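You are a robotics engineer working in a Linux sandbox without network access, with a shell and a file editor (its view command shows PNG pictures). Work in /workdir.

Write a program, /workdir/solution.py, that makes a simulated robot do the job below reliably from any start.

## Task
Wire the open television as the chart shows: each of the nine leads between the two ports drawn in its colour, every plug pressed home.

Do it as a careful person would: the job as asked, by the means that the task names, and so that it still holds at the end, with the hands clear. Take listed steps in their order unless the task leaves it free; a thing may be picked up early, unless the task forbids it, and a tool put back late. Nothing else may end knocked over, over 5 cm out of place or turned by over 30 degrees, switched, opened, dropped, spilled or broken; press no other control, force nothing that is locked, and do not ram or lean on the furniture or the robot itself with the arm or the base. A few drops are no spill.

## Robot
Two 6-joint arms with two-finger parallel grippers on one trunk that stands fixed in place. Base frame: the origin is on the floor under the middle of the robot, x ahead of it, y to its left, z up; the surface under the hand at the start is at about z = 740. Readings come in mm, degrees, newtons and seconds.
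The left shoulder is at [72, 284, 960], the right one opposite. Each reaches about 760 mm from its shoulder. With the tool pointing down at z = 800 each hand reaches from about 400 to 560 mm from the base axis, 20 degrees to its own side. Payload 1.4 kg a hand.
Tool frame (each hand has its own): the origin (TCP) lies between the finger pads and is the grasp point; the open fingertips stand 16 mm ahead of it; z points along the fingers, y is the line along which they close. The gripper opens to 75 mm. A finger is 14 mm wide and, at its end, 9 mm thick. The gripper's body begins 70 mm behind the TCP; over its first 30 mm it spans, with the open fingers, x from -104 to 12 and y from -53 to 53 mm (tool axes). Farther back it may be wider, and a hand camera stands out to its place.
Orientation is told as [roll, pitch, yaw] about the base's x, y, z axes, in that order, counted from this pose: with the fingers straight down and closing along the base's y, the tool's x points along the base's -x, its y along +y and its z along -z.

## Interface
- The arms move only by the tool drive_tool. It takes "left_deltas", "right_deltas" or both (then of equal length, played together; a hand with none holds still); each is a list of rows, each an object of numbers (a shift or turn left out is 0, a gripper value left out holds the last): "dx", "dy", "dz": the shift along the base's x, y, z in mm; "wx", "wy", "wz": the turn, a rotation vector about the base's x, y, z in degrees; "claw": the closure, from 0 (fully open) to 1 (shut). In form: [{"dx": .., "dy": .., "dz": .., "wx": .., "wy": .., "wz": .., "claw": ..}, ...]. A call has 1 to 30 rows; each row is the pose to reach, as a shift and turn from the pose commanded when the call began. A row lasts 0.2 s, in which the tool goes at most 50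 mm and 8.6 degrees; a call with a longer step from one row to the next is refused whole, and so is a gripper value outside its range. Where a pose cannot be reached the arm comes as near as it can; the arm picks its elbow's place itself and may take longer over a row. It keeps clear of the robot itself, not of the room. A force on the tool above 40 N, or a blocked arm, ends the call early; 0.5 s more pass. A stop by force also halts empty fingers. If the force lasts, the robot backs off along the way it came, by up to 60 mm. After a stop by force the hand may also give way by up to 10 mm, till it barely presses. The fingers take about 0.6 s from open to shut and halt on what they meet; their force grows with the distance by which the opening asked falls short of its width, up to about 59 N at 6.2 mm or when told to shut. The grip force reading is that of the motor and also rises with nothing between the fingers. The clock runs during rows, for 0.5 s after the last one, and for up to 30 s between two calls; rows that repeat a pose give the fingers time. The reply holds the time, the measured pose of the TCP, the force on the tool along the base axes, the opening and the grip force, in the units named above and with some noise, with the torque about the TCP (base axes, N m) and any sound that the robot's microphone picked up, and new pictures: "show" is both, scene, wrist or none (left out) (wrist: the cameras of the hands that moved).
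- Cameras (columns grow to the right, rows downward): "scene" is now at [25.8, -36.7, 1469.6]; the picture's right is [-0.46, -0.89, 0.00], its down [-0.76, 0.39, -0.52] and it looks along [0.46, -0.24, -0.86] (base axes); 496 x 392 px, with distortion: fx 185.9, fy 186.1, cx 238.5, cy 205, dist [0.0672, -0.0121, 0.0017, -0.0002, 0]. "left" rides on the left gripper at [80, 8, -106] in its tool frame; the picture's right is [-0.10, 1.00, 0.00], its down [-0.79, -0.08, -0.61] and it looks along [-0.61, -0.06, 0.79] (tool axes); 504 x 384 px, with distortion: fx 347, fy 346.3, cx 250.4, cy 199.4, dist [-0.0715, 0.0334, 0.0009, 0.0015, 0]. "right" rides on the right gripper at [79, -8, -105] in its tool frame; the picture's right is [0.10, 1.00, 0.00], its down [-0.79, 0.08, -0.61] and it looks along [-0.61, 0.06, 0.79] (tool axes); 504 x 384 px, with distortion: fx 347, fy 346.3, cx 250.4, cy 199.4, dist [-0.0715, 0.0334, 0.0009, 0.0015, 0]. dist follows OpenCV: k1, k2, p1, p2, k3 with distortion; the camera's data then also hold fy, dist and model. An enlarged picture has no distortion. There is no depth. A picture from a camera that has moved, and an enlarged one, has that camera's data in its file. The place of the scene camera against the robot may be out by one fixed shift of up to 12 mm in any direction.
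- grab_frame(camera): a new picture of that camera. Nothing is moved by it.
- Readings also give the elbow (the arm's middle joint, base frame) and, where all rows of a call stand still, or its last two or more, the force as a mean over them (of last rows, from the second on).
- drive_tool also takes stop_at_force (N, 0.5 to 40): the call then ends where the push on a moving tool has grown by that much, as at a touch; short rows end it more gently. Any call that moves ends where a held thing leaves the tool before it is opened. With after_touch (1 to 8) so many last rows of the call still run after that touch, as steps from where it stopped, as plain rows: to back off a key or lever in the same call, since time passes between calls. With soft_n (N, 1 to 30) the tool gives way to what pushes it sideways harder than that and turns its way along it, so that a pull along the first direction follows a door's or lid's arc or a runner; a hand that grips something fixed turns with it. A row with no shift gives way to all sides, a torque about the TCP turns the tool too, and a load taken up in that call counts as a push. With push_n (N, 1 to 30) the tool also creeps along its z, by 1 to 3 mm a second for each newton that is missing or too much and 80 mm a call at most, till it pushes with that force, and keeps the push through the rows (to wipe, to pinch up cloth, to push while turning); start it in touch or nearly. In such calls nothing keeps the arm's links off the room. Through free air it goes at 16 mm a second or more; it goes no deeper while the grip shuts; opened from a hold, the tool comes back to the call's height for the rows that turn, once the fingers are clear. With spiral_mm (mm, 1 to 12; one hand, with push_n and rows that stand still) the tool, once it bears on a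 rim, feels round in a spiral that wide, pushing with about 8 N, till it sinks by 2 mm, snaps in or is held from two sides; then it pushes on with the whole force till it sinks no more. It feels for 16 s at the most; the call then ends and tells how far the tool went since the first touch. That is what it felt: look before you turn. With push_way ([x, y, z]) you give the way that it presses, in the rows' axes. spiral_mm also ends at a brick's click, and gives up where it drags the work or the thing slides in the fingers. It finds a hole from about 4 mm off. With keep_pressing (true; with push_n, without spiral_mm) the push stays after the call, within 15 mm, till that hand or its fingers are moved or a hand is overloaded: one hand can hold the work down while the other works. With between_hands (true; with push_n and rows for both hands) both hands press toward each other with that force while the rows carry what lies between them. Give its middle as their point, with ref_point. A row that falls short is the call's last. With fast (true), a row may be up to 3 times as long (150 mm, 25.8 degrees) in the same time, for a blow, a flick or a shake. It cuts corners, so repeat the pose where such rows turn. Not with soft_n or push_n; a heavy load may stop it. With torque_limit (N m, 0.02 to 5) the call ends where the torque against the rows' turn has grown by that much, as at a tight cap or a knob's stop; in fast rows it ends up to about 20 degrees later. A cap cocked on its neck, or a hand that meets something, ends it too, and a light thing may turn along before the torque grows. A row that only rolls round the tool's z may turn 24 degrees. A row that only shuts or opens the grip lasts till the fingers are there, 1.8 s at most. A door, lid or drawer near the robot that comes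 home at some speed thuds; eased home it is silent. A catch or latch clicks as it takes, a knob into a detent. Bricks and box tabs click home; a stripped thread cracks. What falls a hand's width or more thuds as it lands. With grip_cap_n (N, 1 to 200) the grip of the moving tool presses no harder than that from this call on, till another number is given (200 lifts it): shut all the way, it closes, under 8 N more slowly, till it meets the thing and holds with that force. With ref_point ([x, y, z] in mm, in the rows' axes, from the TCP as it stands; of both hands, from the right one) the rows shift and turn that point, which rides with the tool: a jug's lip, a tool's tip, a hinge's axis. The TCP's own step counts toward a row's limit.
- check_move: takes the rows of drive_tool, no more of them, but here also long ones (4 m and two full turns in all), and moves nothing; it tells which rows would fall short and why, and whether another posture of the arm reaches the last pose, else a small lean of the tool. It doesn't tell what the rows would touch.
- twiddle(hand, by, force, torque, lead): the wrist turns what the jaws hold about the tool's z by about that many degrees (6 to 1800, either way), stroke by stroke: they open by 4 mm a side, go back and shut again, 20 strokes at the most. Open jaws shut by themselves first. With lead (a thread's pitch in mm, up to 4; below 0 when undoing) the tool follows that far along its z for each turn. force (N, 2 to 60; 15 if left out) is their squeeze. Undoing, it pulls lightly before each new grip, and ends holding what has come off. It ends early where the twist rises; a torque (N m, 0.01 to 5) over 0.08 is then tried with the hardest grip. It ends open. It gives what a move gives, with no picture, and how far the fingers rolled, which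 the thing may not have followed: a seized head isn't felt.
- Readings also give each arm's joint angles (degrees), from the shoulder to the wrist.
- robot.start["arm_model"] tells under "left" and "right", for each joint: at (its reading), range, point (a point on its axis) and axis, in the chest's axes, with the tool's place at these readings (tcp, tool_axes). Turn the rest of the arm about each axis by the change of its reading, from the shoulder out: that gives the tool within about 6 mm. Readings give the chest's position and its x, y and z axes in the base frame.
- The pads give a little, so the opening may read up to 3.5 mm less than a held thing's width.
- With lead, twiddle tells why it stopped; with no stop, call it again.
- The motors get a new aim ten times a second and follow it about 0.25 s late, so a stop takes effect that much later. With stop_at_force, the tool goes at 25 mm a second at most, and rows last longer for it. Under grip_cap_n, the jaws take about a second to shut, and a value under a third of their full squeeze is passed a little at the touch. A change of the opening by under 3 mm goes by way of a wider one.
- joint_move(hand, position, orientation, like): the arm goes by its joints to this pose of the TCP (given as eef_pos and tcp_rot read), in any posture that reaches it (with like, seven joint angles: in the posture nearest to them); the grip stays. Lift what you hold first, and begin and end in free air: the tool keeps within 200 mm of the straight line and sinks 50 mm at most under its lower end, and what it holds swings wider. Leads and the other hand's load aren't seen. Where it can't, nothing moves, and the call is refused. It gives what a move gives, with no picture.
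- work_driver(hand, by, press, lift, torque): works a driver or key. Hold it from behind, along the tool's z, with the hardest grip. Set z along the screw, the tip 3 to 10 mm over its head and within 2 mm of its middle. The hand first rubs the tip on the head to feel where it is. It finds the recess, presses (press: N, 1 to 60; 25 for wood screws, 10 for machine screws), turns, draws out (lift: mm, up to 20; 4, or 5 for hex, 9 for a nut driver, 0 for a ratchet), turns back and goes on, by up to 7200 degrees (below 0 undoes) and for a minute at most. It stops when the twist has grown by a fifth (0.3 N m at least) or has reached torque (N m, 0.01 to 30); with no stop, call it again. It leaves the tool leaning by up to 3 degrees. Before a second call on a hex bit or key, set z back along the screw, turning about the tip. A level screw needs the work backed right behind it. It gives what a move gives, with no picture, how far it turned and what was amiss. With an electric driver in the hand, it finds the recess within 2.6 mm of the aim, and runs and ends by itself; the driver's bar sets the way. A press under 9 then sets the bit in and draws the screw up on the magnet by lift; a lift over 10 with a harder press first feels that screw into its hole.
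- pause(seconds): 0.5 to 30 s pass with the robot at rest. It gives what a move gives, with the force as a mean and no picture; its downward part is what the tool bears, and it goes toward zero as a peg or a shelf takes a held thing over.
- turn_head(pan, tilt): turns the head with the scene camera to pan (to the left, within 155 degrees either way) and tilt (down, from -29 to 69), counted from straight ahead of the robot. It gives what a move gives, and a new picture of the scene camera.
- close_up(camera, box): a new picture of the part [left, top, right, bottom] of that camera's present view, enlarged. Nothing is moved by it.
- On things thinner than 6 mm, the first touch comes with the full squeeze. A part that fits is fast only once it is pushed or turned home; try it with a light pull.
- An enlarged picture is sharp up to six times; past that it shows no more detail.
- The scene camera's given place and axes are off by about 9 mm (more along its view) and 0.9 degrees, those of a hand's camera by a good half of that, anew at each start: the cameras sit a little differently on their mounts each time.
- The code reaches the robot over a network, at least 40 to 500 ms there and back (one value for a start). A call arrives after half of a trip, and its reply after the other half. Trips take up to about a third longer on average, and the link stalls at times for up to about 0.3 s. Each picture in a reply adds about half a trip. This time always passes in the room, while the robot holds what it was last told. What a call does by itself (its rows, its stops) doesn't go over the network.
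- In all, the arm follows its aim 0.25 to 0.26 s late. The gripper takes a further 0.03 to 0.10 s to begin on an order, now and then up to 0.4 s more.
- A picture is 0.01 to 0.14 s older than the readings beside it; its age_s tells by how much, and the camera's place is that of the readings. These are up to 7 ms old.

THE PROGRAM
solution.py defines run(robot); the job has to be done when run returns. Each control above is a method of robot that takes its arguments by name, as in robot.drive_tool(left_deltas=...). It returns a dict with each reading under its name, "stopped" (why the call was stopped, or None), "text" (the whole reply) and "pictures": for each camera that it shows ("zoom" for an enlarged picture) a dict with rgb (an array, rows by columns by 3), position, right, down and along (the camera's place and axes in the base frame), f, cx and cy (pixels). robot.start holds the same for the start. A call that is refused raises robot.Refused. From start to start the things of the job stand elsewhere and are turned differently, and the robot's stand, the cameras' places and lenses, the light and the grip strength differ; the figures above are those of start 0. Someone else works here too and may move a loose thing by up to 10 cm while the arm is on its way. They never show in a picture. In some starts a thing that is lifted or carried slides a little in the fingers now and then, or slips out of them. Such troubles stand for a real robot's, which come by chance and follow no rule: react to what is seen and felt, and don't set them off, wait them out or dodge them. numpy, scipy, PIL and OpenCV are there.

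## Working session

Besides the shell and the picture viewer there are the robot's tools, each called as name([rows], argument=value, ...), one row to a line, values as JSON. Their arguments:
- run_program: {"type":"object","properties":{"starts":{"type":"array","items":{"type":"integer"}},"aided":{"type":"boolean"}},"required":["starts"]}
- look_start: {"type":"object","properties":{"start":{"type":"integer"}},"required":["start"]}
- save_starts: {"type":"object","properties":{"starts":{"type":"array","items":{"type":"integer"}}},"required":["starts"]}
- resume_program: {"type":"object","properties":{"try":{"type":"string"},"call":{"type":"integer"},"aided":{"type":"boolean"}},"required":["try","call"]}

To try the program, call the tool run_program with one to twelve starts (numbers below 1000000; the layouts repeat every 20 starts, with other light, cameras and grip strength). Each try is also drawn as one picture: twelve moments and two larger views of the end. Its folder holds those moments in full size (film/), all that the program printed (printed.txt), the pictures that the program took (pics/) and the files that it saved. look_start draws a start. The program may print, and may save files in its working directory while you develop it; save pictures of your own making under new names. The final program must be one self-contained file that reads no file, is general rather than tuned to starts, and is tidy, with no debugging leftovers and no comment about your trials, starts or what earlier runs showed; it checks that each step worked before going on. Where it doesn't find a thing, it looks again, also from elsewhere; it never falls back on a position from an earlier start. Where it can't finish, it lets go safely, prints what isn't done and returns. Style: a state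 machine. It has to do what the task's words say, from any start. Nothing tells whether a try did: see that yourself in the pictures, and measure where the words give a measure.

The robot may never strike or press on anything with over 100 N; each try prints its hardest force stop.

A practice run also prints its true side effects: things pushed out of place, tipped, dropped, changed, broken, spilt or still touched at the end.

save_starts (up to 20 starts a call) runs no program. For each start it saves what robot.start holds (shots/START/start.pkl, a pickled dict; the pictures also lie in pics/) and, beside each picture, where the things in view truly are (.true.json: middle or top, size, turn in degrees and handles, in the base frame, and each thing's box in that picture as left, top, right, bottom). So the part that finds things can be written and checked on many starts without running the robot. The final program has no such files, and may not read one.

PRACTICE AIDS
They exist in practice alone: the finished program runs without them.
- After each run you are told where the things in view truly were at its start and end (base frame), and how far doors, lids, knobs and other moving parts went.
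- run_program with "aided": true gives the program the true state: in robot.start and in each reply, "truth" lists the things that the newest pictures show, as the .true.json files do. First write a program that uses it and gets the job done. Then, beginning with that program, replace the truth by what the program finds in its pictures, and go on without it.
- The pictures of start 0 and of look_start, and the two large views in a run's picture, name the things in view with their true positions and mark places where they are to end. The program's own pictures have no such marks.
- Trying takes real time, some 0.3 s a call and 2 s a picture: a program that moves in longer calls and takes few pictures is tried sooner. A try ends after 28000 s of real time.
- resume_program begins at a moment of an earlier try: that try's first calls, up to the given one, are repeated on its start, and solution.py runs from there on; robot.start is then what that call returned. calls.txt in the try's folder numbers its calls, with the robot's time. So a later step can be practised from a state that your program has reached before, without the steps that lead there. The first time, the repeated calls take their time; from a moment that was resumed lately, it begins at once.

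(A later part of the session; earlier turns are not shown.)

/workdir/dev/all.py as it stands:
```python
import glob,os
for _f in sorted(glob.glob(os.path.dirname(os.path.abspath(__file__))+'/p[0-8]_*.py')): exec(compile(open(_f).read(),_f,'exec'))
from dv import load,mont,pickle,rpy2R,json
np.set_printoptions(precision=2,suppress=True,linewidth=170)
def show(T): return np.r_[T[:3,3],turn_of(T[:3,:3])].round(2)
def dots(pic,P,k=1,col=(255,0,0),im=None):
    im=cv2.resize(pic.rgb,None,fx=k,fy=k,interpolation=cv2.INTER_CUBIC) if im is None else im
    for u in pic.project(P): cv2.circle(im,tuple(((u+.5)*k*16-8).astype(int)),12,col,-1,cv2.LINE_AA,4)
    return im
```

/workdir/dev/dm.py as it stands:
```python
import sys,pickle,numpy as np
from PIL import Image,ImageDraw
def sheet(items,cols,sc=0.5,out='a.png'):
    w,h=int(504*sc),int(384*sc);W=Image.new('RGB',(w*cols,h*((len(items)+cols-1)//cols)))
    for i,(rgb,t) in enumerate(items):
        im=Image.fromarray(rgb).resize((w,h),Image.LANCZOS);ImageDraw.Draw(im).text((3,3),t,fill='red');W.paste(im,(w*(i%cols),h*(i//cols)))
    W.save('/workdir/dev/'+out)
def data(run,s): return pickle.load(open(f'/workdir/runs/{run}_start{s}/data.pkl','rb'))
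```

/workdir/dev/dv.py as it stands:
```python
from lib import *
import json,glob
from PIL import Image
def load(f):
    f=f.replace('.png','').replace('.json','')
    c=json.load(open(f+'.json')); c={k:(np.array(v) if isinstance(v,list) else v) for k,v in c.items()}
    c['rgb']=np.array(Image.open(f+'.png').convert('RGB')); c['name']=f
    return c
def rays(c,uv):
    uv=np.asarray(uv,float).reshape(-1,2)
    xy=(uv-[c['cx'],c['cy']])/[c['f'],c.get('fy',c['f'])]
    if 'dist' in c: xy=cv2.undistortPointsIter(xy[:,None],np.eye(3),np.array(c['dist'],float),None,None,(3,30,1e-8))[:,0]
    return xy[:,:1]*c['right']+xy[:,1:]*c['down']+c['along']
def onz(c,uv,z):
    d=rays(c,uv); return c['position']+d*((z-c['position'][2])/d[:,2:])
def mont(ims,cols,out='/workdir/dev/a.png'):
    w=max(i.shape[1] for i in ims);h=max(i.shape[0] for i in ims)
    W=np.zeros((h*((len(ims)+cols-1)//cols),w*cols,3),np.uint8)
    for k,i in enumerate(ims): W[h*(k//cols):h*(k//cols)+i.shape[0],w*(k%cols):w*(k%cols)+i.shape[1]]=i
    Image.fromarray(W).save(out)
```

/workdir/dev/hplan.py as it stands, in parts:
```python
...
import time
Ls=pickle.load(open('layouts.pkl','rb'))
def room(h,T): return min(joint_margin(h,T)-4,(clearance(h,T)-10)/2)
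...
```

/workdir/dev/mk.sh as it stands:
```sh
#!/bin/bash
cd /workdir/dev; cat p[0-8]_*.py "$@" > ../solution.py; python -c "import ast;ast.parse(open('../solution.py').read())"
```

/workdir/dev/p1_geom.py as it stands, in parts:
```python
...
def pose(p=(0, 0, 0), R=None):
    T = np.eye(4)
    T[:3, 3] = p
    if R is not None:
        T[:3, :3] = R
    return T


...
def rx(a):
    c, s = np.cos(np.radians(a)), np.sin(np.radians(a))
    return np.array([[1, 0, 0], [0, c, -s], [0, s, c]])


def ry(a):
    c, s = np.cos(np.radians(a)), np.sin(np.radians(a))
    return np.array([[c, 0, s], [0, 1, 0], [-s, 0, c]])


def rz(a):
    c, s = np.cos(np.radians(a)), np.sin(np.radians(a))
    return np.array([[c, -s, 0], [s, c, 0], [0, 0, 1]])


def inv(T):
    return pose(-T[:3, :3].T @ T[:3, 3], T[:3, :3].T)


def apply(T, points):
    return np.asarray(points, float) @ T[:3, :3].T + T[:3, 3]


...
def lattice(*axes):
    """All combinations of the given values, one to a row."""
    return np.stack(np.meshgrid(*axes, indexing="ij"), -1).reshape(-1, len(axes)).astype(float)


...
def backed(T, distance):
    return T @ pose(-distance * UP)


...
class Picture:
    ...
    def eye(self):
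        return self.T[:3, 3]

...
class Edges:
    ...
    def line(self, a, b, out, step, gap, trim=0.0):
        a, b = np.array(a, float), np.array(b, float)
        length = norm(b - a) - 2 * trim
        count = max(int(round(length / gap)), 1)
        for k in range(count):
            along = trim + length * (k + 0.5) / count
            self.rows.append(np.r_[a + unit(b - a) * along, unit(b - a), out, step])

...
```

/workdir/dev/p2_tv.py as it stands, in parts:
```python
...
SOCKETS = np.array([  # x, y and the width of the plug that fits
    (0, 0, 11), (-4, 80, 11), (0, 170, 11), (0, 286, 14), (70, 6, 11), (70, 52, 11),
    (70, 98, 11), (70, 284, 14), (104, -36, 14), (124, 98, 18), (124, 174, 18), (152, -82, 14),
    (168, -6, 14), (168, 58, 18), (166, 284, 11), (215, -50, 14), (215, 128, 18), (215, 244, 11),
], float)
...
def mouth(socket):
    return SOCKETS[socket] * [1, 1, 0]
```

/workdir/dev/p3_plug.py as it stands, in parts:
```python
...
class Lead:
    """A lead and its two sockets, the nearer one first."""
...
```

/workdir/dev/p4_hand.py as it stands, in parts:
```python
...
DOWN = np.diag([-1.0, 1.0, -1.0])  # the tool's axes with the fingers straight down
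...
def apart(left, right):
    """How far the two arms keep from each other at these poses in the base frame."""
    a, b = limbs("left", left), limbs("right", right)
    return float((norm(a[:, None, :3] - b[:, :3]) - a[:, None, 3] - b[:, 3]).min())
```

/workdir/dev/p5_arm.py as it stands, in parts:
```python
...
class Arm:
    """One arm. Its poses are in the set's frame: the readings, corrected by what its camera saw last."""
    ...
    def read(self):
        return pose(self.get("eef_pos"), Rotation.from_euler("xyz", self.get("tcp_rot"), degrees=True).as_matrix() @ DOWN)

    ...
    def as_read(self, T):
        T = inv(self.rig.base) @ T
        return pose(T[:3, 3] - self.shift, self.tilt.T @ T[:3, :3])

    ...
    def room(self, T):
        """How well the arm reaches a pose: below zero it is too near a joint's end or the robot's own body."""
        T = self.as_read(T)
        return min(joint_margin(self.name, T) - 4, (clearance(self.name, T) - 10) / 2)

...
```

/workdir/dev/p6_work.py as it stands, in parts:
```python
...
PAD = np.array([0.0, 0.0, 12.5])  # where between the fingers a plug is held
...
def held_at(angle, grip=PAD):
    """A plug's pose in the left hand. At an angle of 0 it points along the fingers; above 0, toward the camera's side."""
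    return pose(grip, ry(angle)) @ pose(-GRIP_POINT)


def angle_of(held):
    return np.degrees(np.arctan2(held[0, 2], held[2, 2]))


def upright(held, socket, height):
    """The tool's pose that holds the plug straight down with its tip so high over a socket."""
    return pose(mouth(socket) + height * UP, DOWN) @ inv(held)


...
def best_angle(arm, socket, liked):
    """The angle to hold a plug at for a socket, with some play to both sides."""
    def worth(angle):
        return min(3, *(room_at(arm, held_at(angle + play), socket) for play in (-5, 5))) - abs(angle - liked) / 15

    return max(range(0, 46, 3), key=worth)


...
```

```bash
cd /workdir/dev; cat > top.py <<'E'
import pickle,numpy as np,cv2
exec(open('p1_geom.py').read());exec(open('p2_tv.py').read())
L=pickle.load(open('layouts.pkl','rb'))
ims=[]
for s in (1,6,8,10,15,16):
    S,Y=L[s];im=np.full((520,520,3),255,np.uint8)
    px=lambda p:tuple(np.round([(760-p[1])*0.46,(850-p[0])*0.46]).astype(int).tolist())
    def poly(P,c,t=1): cv2.polylines(im,[np.array([px(p) for p in P])],True,c,t)
    rect=lambda a,b,c,d:np.array([[a,c,0],[b,c,0],[b,d,0],[a,d,0]])
    poly(rect(-60,160,-432,432),(0,0,0),2)
    for y in (300,-300): cv2.circle(im,px((60,y)),int(58*.46),(0,0,0),2)
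    poly(apply(S,rect(-35,245,-108,340)),(0,120,0),2)
    for k,p in enumerate(apply(S,SOCKETS*[1,1,0])):
        cv2.circle(im,px(p),3,(0,0,255),-1);cv2.putText(im,str(k),px(p),0,0.4,(0,0,0))
    for k in range(9): 
        a,b=apply(Y,[[-125,-35*k,0],[125,-35*k,0]]);cv2.line(im,px(a),px(b),(200,0,0),1)
    cv2.putText(im,str(s),(10,30),0,1,(0,0,0));ims.append(im)
    print(s,np.round(apply(S,SOCKETS*[1,1,0])[:,:2]).astype(int).tolist())
cv2.imwrite('a.png',np.vstack([np.hstack(ims[:3]),np.hstack(ims[3:])]))
E
python top.py
```

```text
1 [[243, 260], [181, 311], [118, 374], [32, 452], [286, 315], [252, 346], [218, 377], [81, 503], [340, 312], [254, 417], [198, 469], [406, 317], [361, 380], [314, 423], [145, 574], [425, 385], [294, 505], [208, 583]]
6 [[199, 325], [140, 380], [80, 447], [-1, 530], [245, 379], [213, 411], [181, 444], [51, 577], [299, 372], [219, 482], [166, 536], [365, 373], [323, 438], [279, 484], [119, 644], [388, 440], [263, 567], [182, 650]]
8 [[263, 270], [204, 324], [144, 391], [63, 474], [309, 323], [277, 356], [245, 389], [115, 522], [362, 316], [283, 426], [230, 481], [429, 317], [387, 383], [343, 428], [183, 589], [452, 384], [327, 511], [246, 594]]
10 [[245, 216], [181, 263], [113, 323], [23, 396], [285, 274], [249, 303], [213, 332], [69, 449], [339, 274], [247, 374], [188, 422], [405, 282], [356, 343], [306, 383], [129, 524], [420, 351], [281, 464], [191, 537]]
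15 [[295, 293], [234, 344], [171, 408], [86, 487], [338, 348], [305, 379], [271, 411], [135, 537], [392, 344], [308, 450], [252, 502], [459, 348], [414, 411], [367, 455], [200, 607], [478, 416], [348, 537], [263, 616]]
16 [[176, 278], [123, 338], [69, 410], [-4, 500], [227, 327], [198, 363], [169, 398], [52, 543], [280, 316], [211, 432], [163, 491], [346, 310], [311, 379], [270, 429], [127, 603], [375, 375], [263, 513], [190, 603]]
```

View /workdir/dev/a.png

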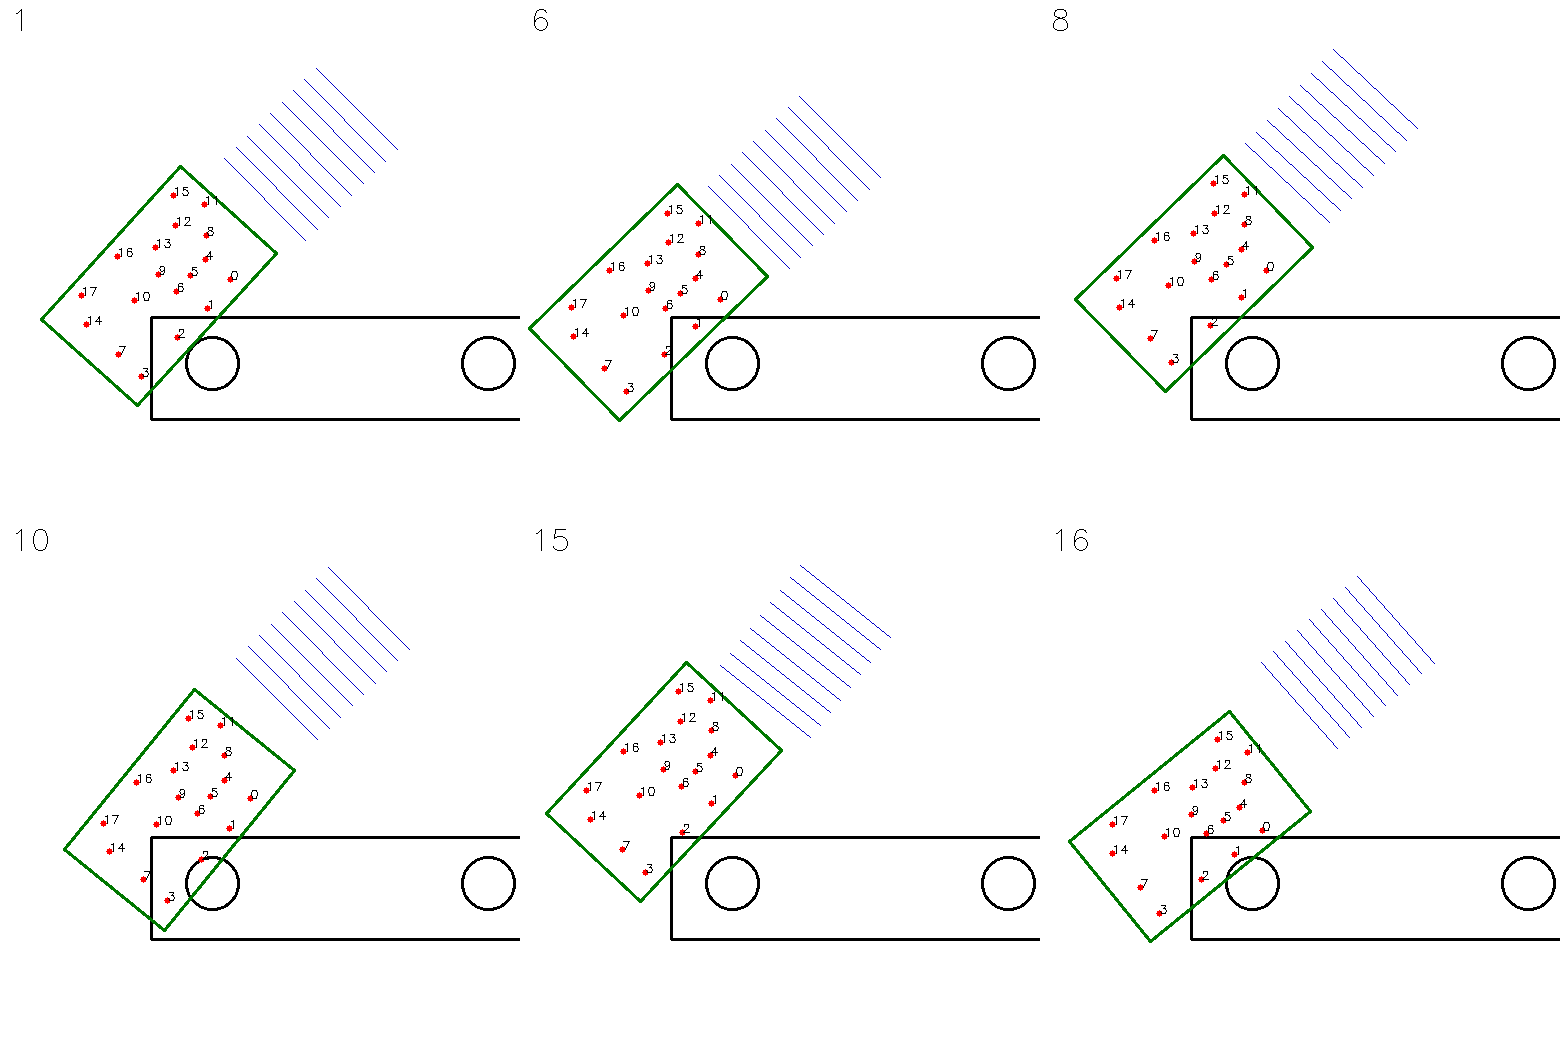

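```bash
cd /workdir/dev; cat > e32.py <<'E'
def run(robot):
    def d(rows):
        r=robot.drive_tool(right_deltas=rows)
        print(r['right_eef_pos'],r['right_tcp_rot'],r['stopped'],[l for l in r['text'].split('\n') if not l.startswith(('left_','right_','chest','head'))])
    d([dict(dx=40.*k,dz=5.*k) for k in range(1,16)])
    d([dict(dx=0)])
    d([dict(dx=-40.*k) for k in range(1,6)])
    d([dict(dx=-40.*k) for k in range(1,4)])
    d([dict(wz=8.*k) for k in range(1,21)])
    d([dict(wz=-8.*k) for k in range(1,11)])
    try: robot.drive_tool(right_deltas=[dict(dx=100)])
    except robot.Refused as e: print('refused',e)
E
./mk.sh e32.py
```

```text
(no output)
```

run_program(starts=[0])

```text
start 0: the program ran to its end; ended at 9 s after 7 calls; force stops 0; side effects: none; picture: runs/045_start0/film.png
truly, at the start (base frame, mm): yellow lead middle [388.0, -165.0, 746.0]; yellow plug middle [275.0, -165.0, 748.0], turned -90.0 degrees; yellow plug middle [501.0, -165.0, 748.0], turned -90.0 degrees; blue lead middle [388.0, -200.0, 746.0]; blue plug middle [275.0, -200.0, 748.0], turned -90.0 degrees; blue plug middle [501.0, -200.0, 748.0], turned -90.0 degrees; brown lead middle [388.0, -235.0, 746.0]; brown plug middle [275.0, -235.0, 748.0], turned -90.0 degrees; brown plug middle [501.0, -235.0, 748.0], turned -90.0 degrees; green lead middle [388.0, -270.0, 746.0]; green plug middle [275.0, -270.0, 748.0], turned -90.0 degrees; green plug middle [501.0, -270.0, 748.0], turned -90.0 degrees; white lead middle [388.0, -305.0, 746.0]; white plug middle [275.0, -305.0, 748.0], turned -90.0 degrees; white plug middle [501.0, -305.0, 748.0], turned -90.0 degrees; pink lead middle [388.0, -340.0, 746.0]
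truly, at the end (base frame, mm): yellow lead middle [388.0, -165.0, 746.0]; yellow plug middle [275.0, -165.0, 748.0], turned -90.0 degrees; yellow plug middle [501.0, -165.0, 748.0], turned -90.0 degrees; blue lead middle [388.0, -200.0, 746.0]; blue plug middle [275.0, -200.0, 748.0], turned -90.0 degrees; blue plug middle [501.0, -200.0, 748.0], turned -90.0 degrees; brown lead middle [388.0, -235.0, 746.0]; brown plug middle [275.0, -235.0, 748.0], turned -90.0 degrees; brown plug middle [501.0, -235.0, 748.0], turned -90.0 degrees; green lead middle [388.0, -270.0, 746.0]; green plug middle [275.0, -270.0, 748.0], turned -90.0 degrees; green plug middle [501.0, -270.0, 748.0], turned -90.0 degrees; white lead middle [388.0, -305.0, 746.0]; white plug middle [275.0, -305.0, 748.0], turned -90.0 degrees; white plug middle [501.0, -305.0, 748.0], turned -90.0 degrees; pink lead middle [388.0, -340.0, 746.0]
[435.8, -295.5, 988.4] [0.2, -0.7, 0.0] None ['clock: 1.6', 'right hand out of reach, approached as far as the arm can: row 5 (row 5: joint 4 at its end (1 is at the shoulder); short by 23.0 mm and 0.0 degrees)', "right joints allow a turn about the tool's z of: [120.0, -120.0]"]
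[436.0, -295.4, 988.4] [0.2, -0.7, 0.0] None ['clock: 2.4', "right joints allow a turn about the tool's z of: [120.0, -120.0]"]
[243.3, -292.1, 989.9] [0.3, -0.5, 0.1] None ['clock: 4.1', "right joints allow a turn about the tool's z of: [120.0, -130.0]"]
[137.1, -292.3, 989.7] [0.3, -0.6, 0.0] None ['clock: 5.3', 'right hand out of reach, approached as far as the arm can: row 3 (row 3: joint 4 at its end (1 is at the shoulder); short by 14.0 mm and 0.0 degrees)', "right joints allow a turn about the tool's z of: [10.0, -20.0]"]
[135.3, -294.2, 987.9] [0.0, -1.1, 22.9] None ['clock: 6.8', "right hand out of reach, approached as far as the arm can: row 4 (row 4: the arm would meet the robot's body; short by 1.0 mm and 9.0 degrees)", "right joints allow a turn about the tool's z of: [40.0, 0.0]"]
[135.0, -291.8, 987.2] [0.3, -0.7, -14.9] None ['clock: 8.6', "right hand out of reach, approached as far as the arm can: row 6 (row 6: the arm would meet the robot's body; short by 0.0 mm and 9.0 degrees)", "right joints allow a turn about the tool's z of: [0.0, -40.0]"]
refused row 1 steps farther than a row can; nothing moved
```

```bash
cd /workdir/runs; grep -h "out of reach" 04[12]_start*/log.txt | sed 's/.*\] w//' | cut -c1-220 | head -20; grep -h "force\b\|stopped" 042_start*/log.txt | grep -v "^  #" | head; grep -h -i "pop" 042_start*/log.txt | cut -c1-250; cat /workdir/dev/ev.py; cat /workdir/dev/pd.py
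```

```text
 13.5 right hand out of reach, approached as far as the arm can: row 11 (row 11: joint 6 at its end (1 is at the shoulder); short by 1.0 mm and 5.0 degrees)
 13.7 right hand out of reach, approached as far as the arm can: row 10 (row 10: joint 6 at its end (1 is at the shoulder); short by 1.0 mm and 5.0 degrees)
 13.8 right hand out of reach, approached as far as the arm can: row 12 (row 12: joint 6 at its end (1 is at the shoulder); short by 1.0 mm and 4.0 degrees)
 6.7 right hand out of reach, approached as far as the arm can: row 11 (row 11: joint 6 at its end (1 is at the shoulder); short by 2.0 mm and 9.0 degrees)
 26.1 left hand out of reach, approached as far as the arm can: row 4 (row 4: the arm would meet the other arm; short by 21.0 mm and 1.0 degrees)
 37.4 left hand out of reach, approached as far as the arm can: row 1 (row 1: joint 4 at its end (1 is at the shoulder); short by 9.0 mm and 1.0 degrees)
 37.4 left hand out of reach, approached as far as the arm can: row 1 (row 1: joint 4 at its end (1 is at the shoulder); short by 7.0 mm and 2.0 degrees)
 37.4 left hand out of reach, approached as far as the arm can: row 1 (row 1: joint 4 at its end (1 is at the shoulder); short by 9.0 mm and 3.0 degrees)
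 37.3 left hand out of reach, approached as far as the arm can: row 1 (row 1: joint 4 at its end (1 is at the shoulder); short by 7.0 mm and 2.0 degrees)
 37.3 left hand out of reach, approached as far as the arm can: row 1 (row 1: joint 4 at its end (1 is at the shoulder); short by 9.0 mm and 3.0 degrees)
 36.5 left hand out of reach, approached as far as the arm can: row 2 (row 2: joint 4 at its end (1 is at the shoulder); short by 5.0 mm and 2.0 degrees)
 36.5 left hand out of reach, approached as far as the arm can: row 2 (row 2: joint 4 at its end (1 is at the shoulder); short by 5.0 mm and 2.0 degrees)
 27.4 left hand out of reach, approached as far as the arm can: row 1 (row 1: joint 4 at its end (1 is at the shoulder); short by 15.0 mm and 1.0 degrees)
 28.8 left hand out of reach, approached as far as the arm can: row 11 (row 11: the arm would meet the other arm; short by 16.0 mm and 5.0 degrees)
 35.1 left hand out of reach, approached as far as the arm can: row 2 (row 2: the arm would meet the other arm; short by 14.0 mm and 8.0 degrees) | stops so far: 1, the hardest at 51 N
 35.1 left hand out of reach, approached as far as the arm can: row 1 (row 1: the arm would meet the other arm; short by 9.0 mm and 5.0 degrees) | stops so far: 1, the hardest at 51 N
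 35.1 left hand out of reach, approached as far as the arm can: row 1 (row 1: the arm would meet the other arm; short by 17.0 mm and 3.0 degrees) | stops so far: 1, the hardest at 51 N
 35.1 left hand out of reach, approached as far as the arm can: row 1 (row 1: the arm would meet the other arm; short by 17.0 mm and 3.0 degrees) | stops so far: 1, the hardest at 51 N
 35.1 left hand out of reach, approached as far as the arm can: row 1 (row 1: the arm would meet the other arm; short by 4.0 mm and 0.0 degrees) | stops so far: 1, the hardest at 51 N
 35.1 left hand out of reach, approached as far as the arm can: row 1 (row 1: the arm would meet the other arm; short by 5.0 mm and 0.0 degrees) | stops so far: 1, the hardest at 51 N
SETBACK insert the move was stopped (stopped in row 3 (left hand): the force on the tool passed its limit at 40 N (the readings are from after the stop); the commanded pose is now the measured one)
SETBACK take the move was stopped (stopped in row 3 (left hand): the force on the tool passed its limit at 43 N (the readings are from after the stop); the commanded pose is now the measured one)
SETBACK take the move was stopped (stopped in row 3 (left hand): the force on the tool passed its limit at 51 N (the readings are from after the stop); the commanded pose is now the measured one)
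  #86 l t=160 n=6 [  9.3 289.9  99.4   0.2  12.3   0.3] F [-4.8 -1.2 -5.5] w 29.7 heard: pop
  #87 l t=173 n=14 [ 28.6 296.7 144.3 -31.7 -55.6 -48.2] F [-0.4 -2.2  0.7] w 59.9 heard: pop
import sys
from pd import *
import all as A
def views(d):
    p=pic_of(d);out=[p];f=file_of(d,1);j=json.load(open(f[:-3]+'json'))
    if abs(j['f']-d['f'][0])<8 and abs(j['cx']-d['c'][0])<8 and abs(j['cy']-d['c'][1])<8:
        e=dict(d,rgb=np.array(Image.open(f).convert('RGB')),f=[j['f']],c=[j['cx'],j['cy']]);out.insert(0,pic_of(e))
    return out
def fit(pics,lead,H,slide,angles,depth):
    ray=ray_to(pics[0],H);across=H[:3,:3]@unit(np.cross(ray,[0,1,0]))
    shifts=np.array([a*across+[0,b,0] for a in span(slide,0.25) for b in span(1.5,0.5)])
    return fit_plug(pics,lead,turned(H,apply(inv(H),PAD),tilts=angles),shifts,leeway((2,1,2),(0.7,3,0.7),ray,depth))
if __name__=='__main__':
  C=[]
  for s in (0,2,9,11,13,19):
    for d in recs('042',s,['held']):
        if angle_of(d['guess'])>-50:
            v=views(d)
            if len(v)==2 or not os.path.exists(d['dir']+f"/k{d['n']:04d}slot.pkl"): C.append((d,v))
  for par in [(0.5,0.3,0.2,0),(0.5,0.3,0.2,(4.5,-23.4)),(0.5,0.2,0.3,(4.1,-23.8))]:
    A.GAPK,A.CAP,A.TOLL,A.INNER=par;o=[]
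    for d,v in C:
        H=held_at(15,apply(d['guess'],GRIP_POINT)*[0,1,0]+PAD);H,sh=fit(v,d['lead'],H,7,span(28,4),1.0);W=d['tool']@H
        o.append(f"{d['s']}/{d['n']}{d['col'][:2]}{len(v)} a{angle_of(H):.0f} t{np.degrees(np.arccos(-W[2,2])):.0f}/{d['truth'] and d['truth'][2]} {sh:.2f}".replace('/None',''))
    print(par,' | '.join(o))
from all import *
from dm import sheet
from PIL import Image
def log(*a): pass
import all as _A;_A.log=log
class L_:
    def __init__(s,c,w): s.colour,s.width=c,w
def recs(run,s,tags=None):
    d=f'/workdir/runs/{run}_start{s}';out=[]
    calls=[l for l in open(d+'/calls.txt')]
    for f in sorted(glob.glob(d+'/k*.pkl')):
        r=pickle.load(open(f,'rb'))
        if tags is None or r['tag'] in tags: r['dir']=d;r['s']=s;r['lead']=L_(r['col'],r['w']);out.append(r)
    return out
def pic_of(d):
    if 'rgb' not in d: d['rgb']=np.array(Image.open(file_of(d)).convert('RGB'))
    T=d['T'];p=Picture(dict(rgb=d['rgb'],position=T[:3,3],right=T[:3,0],down=T[:3,1],along=T[:3,2],f=d['f'][0],cx=d['c'][0],cy=d['c'][1]));p.mask=cv2.imdecode(d['mask'],0);return p
def wire(pic,P,w,k=1,gain=None):
    gain=gain or float(np.clip(200/np.percentile(pic.rgb,97),1,2.5))
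    im=cv2.resize(np.clip(pic.rgb*gain,0,255).astype(np.uint8),None,fx=k,fy=k,interpolation=cv2.INTER_CUBIC)
    for part in plug_parts(w):
        uv=(pic.project(apply(P,part))+.5)*k-.5
        h=cv2.convexHull(uv.astype(np.float32))[:,0]
        cv2.polylines(im,[np.round(h*16).astype(np.int32)],True,(255,0,255),1,cv2.LINE_AA,4)
    return im
_IX={}
def file_of(d,back=0):
    if d['dir'] not in _IX: _IX[d['dir']]=[(f[:-4]+'png',json.load(open(f))) for f in sorted(glob.glob(d['dir']+'/pics/*zoom.json'))]
    ix=_IX[d['dir']];k=min(range(len(ix)),key=lambda k:abs(ix[k][1]['f']-d['f'][0])+abs(ix[k][1]['cx']-d['c'][0])+abs(ix[k][1]['cy']-d['c'][1])+abs(int(ix[k][0].split('/')[-1].split('_')[0])-d['n']*1.3)*1e-3)
    return ix[k-back][0]
```

```bash
cd /workdir/runs; for f in 042_start*/log.txt; do grep -n -E "^STATE|meeting|out of reach" $f | grep -B3 -E "joint 6|other arm" | cut -c1-170 | sed 's/ hand out of reach.*(row/ (row/' | head -8; done
```

```text
55:meeting [-75. -45.  15.] -4.08 24.0
58:STATE insert pink 102.5
105:STATE recover pink 177.7
110:  #89 l t=187 n=6 [113.6 204.9 170.2  -0.6  -4.3   1. ] F [2.5 1.9 1.5] w 26.1 left (row 4: the arm would m
136:  #100 l t=176 n=24 [ -5.3 267.6 176.7 -12.7 -55.8 -59.8] F [ 10.1   5.4 -11.3] w 36.5 left (row 2: joint 4
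140:STATE recover brown 178.0
142:  #105 l t=180 n=6 [ -6.8 264.1 175.9 -13.9 -55.  -60. ] F [  7.9   4.  -17.2] w 27.4 left (row 1: joint 4 
145:  #108 l t=186 n=14 [  0.9 167.4 128.9 -15.  -12.4 -10. ] F [-6.2  6.2  3.1] w 28.8 left (row 11: the arm 
56:STATE pick green 80.7
74:STATE stand green 114.5
81:STATE take green 126.0
90:  #66 l t=138 n=13 [ 68.4 -64.9  53.   -1.5  -3.8 -90.2] F [-4.   4.5  0.4] w 35.1 left (row 2: the arm woul
91:  #67 l t=139 n=13 [ 68.2 -65.2  53.2  -1.6  -3.9 -90.2] F [-0.7  1.7 -0.1] w 35.1 left (row 1: the arm woul
93:  #69 l t=140 n=12 [ 68.2 -65.3  53.2  -1.6  -3.9 -90.2] F [-1.5  2.6 -0.6] w 35.1 left (row 1: the arm woul
94:  #70 l t=141 n=12 [ 68.2 -65.3  53.2  -1.6  -3.9 -90.2] F [-1.3  2.4  0.3] w 35.1 left (row 1: the arm woul
96:  #72 l t=142 n=19 [ 69.5 -65.4  52.8  -1.6  -3.9 -90.1] F [-2.8  6.3 -1.2] w 35.1 left (row 1: the arm woul
```

```bash
cd /workdir/dev; grep -n -E "STATE|SETBACK|pop|snap|meeting" ../runs/042_start11/log.txt | cut -c1-150 | head -30; ./v.sh 2>/dev/null; cat v.sh sh.py all.py
```

```text
1:STATE survey None 0.0
8:STATE choose None 15.1
9:STATE find pink 15.1
12:STATE pick pink 16.2
30:STATE stand pink 53.9
37:STATE take pink 66.3
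51:STATE carry pink 91.9
55:meeting [-75. -45.  15.] -4.08 24.0
58:STATE insert pink 102.5
104:SETBACK insert its plug didn't go in
105:STATE recover pink 177.7
111:STATE choose pink 187.4
112:STATE find blue 187.4
115:STATE pick blue 193.9
133:STATE stand blue 231.3
140:STATE take blue 243.7
155:STATE carry blue 273.1
159:SETBACK carry its plug sits badly in the hand
160:STATE recover blue 275.1
166:STATE choose blue 287.3
167:STATE finish None 287.3
#!/bin/bash
# v.sh run cols scale pics...
cd /workdir; d=$(ls -d runs/$1*); cols=$2; sc=$3; shift 3
python - $d $cols $sc "$@" <<'P'
import sys,glob
from PIL import Image,ImageDraw
d,cols,sc=sys.argv[1],int(sys.argv[2]),float(sys.argv[3]);al=sorted(glob.glob(d+'/pics/*.png'));fs=[]
for a in sys.argv[4:]:
    if a.startswith('t'): fs+=al[-int(a[1:]):]
    elif '-' in a: lo,hi=map(int,a.split('-'));fs+=[f for f in al if lo<=int(f.split('/')[-1].split('_')[0])<=hi]
    else: fs+=[f for f in al if int(f.split('/')[-1].split('_')[0])==int(a)]
w,h=int(504*sc),int(384*sc);W=Image.new('RGB',(w*cols,h*((len(fs)+cols-1)//cols)))
for i,f in enumerate(fs):
    im=Image.open(f).convert('RGB').resize((w,h),Image.LANCZOS);ImageDraw.Draw(im).text((3,3),f.split('/')[-1][:-4],fill='red');W.paste(im,(w*(i%cols),h*(i//cols)))
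W.save('dev/a.png')
P
import sys
from pd import *
run,tags,cols,sc=sys.argv[1],sys.argv[2].split(','),int(sys.argv[3]),float(sys.argv[4]);it=[]
for a in sys.argv[5:]:
    s,_,r=a.partition(':');rs=[tuple(map(int,(x.split('-')*2)[:2])) for x in r.split(',')] if r else [(0,9999)]
    for d in recs(run,s,tags):
        if any(lo<=d['n']<=hi for lo,hi in rs):
            p=pic_of(d);P=d['guess'] if d['tag']=='slot' else d['P'];im=wire(p,P,d['w'])
            if d['tag'] in('slot','miss'): im=dots(p,apply(d['P'] if d['tag']=='slot' else np.eye(4),slot_edges(SOCKETS[[d['socket']]],1)[:,:3]),1,(0,255,255),im)
            it.append((im,f"{s} {d['n']} {d['tag']} {d['share']:.2f} a{angle_of(P if d['tag']=='held' else inv(d['tool'])@P):.0f}"))
print(len(it));sheet(it[:30],cols,sc)
import glob,os
for _f in sorted(glob.glob(os.path.dirname(os.path.abspath(__file__))+'/p[0-8]_*.py')): exec(compile(open(_f).read(),_f,'exec'))
from dv import load,mont,pickle,rpy2R,json
np.set_printoptions(precision=2,suppress=True,linewidth=170)
def show(T): return np.r_[T[:3,3],turn_of(T[:3,:3])].round(2)
def dots(pic,P,k=1,col=(255,0,0),im=None):
    im=cv2.resize(pic.rgb,None,fx=k,fy=k,interpolation=cv2.INTER_CUBIC) if im is None else im
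    for u in pic.project(P): cv2.circle(im,tuple(((u+.5)*k*16-8).astype(int)),12,col,-1,cv2.LINE_AA,4)
    return im
```

```bash
cd /workdir/dev; cat > fake.py <<'E'
from all import *
import all as A
A.log=lambda *a:None
PAIRS=dict(pink=(14,17),blue=(13,16),purple=(12,15),white=(10,9),orange=(8,11),brown=(3,7),red=(2,6),yellow=(1,5),green=(0,4))
LAY=pickle.load(open('layouts.pkl','rb'))
STRAIGHT=[0,2,3,4,5,7,9,11,12,13,14,17,18,19]
class FR: pass
def fake(S):
    rig=FR();rig.base=inv(S);arms=[]
    for n in ('left','right'):
        a=Arm.__new__(Arm);a.rig,a.name,a.shift,a.tilt,a.held=rig,n,np.zeros(3),np.eye(3),None;arms.append(a)
    return arms
E
cat > mt.py <<'E'
from fake import *
import time
ch=lattice([-90,-75,-60,-45,-30,-15],[-15,-25,-35,-45,-55],[-45,-30,-15,0,15],[100,125,150],[80,110])
for s in (2,11,19,18,13,12,0):
    L,R=fake(LAY[s][0]);R.held=pose(PAD,ry(-90));o=[]
    for c in ('pink','brown','white','blue','red','purple','green'):
        lead=Lead(c,PAIRS[c]);L.held=held_at(best_angle(L,lead.sockets[0],15));a2=best_angle(L,lead.sockets[1],25)
        first,taken=upright(L.held,lead.sockets[0],0),held_at(a2)
        def parts(k):
            yaw,tilt,roll,r,z=k
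            P=pose(mouth(lead.sockets[0])+rz(yaw)@[r,0,z],rz(yaw)@rx(roll)@ry(tilt)@DOWN)
            g,t=P@inv(R.held),P@inv(taken)
            v=[min(L.room(t),L.room(backed(t,45))),R.room(g)]
            if min(v)<-3: return v+[-9,-9]
            return v+[apart(L.as_read(first),R.as_read(g))/3,6]
        W=[min(parts(k))-abs(k-[-60,-25,0,100,80])@[0.025,0.05,0.1,0.03,0.03] for k in ch]
        k=ch[np.argmax(W)];o.append(f"{c[:3]} a{angle_of(L.held):.0f}/{a2} {k.astype(int).tolist()} {np.round(parts(k)[:3]).astype(int).tolist()}".replace(', ',' '))
    print(s,' | '.join(o),flush=True)
E
time python mt.py
```

```text
2 pin a15/24 [-75 -35 15 125 80] [34 8 26] | bro a15/24 [-60 -25 0 100 80] [30 14 14] | whi a15/24 [-75 -25 0 100 80] [46 18 18] | blu a15/24 [-90 -25 0 100 80] [43 16 21] | red a15/24 [-60 -25 0 100 80] [36 17 14] | pur a27/45 [-90 -25 0 100 80] [30 19 21] | gre a15/24 [-75 -25 0 100 80] [63 16 18]
11 pin a15/24 [-75 -35 0 150 80] [30 6 34] | bro a15/24 [-60 -35 0 100 80] [20 7 13] | whi a15/24 [-75 -25 0 100 80] [45 10 18] | blu a15/24 [-75 -25 0 100 80] [52 9 18] | red a12/24 [-60 -25 0 100 80] [33 19 14] | pur a21/39 [-90 -25 0 100 80] [34 19 21] | gre a6/24 [-75 -25 0 100 80] [49 24 18]
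19 pin a15/24 [-75 -45 0 150 80] [15 -8 -9] | bro a0/15 [-60 -55 0 150 80] [5 0 24] | whi a15/21 [-60 -25 0 100 80] [41 11 14] | blu a15/24 [-75 -25 0 100 80] [47 15 18] | red a0/12 [-45 -25 0 100 80] [13 10 7] | pur a15/24 [-75 -25 0 100 80] [53 19 18] | gre a9/9 [-60 -25 0 100 80] [39 21 13]
18 pin a15/24 [-75 -45 15 150 80] [17 1 33] | bro a0/9 [-60 -35 0 150 80] [21 7 27] | whi a15/21 [-60 -25 15 100 80] [30 18 15] | blu a15/24 [-75 -25 0 100 80] [51 19 18] | red a9/12 [-60 -25 0 100 80] [21 15 13] | pur a15/24 [-75 -25 0 100 80] [57 10 18] | gre a6/12 [-60 -25 0 100 80] [39 14 12]
13 pin a15/24 [-60 -25 0 125 80] [42 7 23] | bro a0/15 [-45 -25 0 100 80] [23 8 7] | whi a15/18 [-60 -25 0 100 80] [48 18 14] | blu a15/24 [-60 -25 0 100 80] [60 10 14] | red a6/9 [-45 -25 0 100 80] [27 19 8] | pur a15/24 [-75 -25 0 100 80] [56 21 18] | gre a0/3 [-60 -25 0 100 80] [30 21 12]
12 pin a15/24 [-75 -45 15 150 80] [17 0 33] | bro a9/21 [-60 -45 0 150 80] [16 6 27] | whi a15/24 [-60 -25 15 100 80] [39 19 15] | blu a15/24 [-75 -25 0 100 80] [48 19 18] | red a15/21 [-60 -25 0 100 80] [28 12 14] | pur a15/24 [-75 -25 0 100 80] [53 13 18] | gre a6/21 [-60 -25 0 100 80] [44 16 12]
0 pin a15/24 [-75 -35 0 150 80] [31 7 34] | bro a0/15 [-60 -35 0 100 80] [15 7 11] | whi a15/24 [-75 -25 0 100 80] [48 12 18] | blu a15/24 [-75 -25 0 100 80] [56 9 18] | red a12/15 [-60 -25 0 100 80] [34 19 14] | pur a15/30 [-90 -25 0 100 80] [45 20 21] | gre a0/15 [-75 -25 0 100 80] [41 25 18]
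real	0m52.108s
user	0m52.230s
sys	0m0.072s
```

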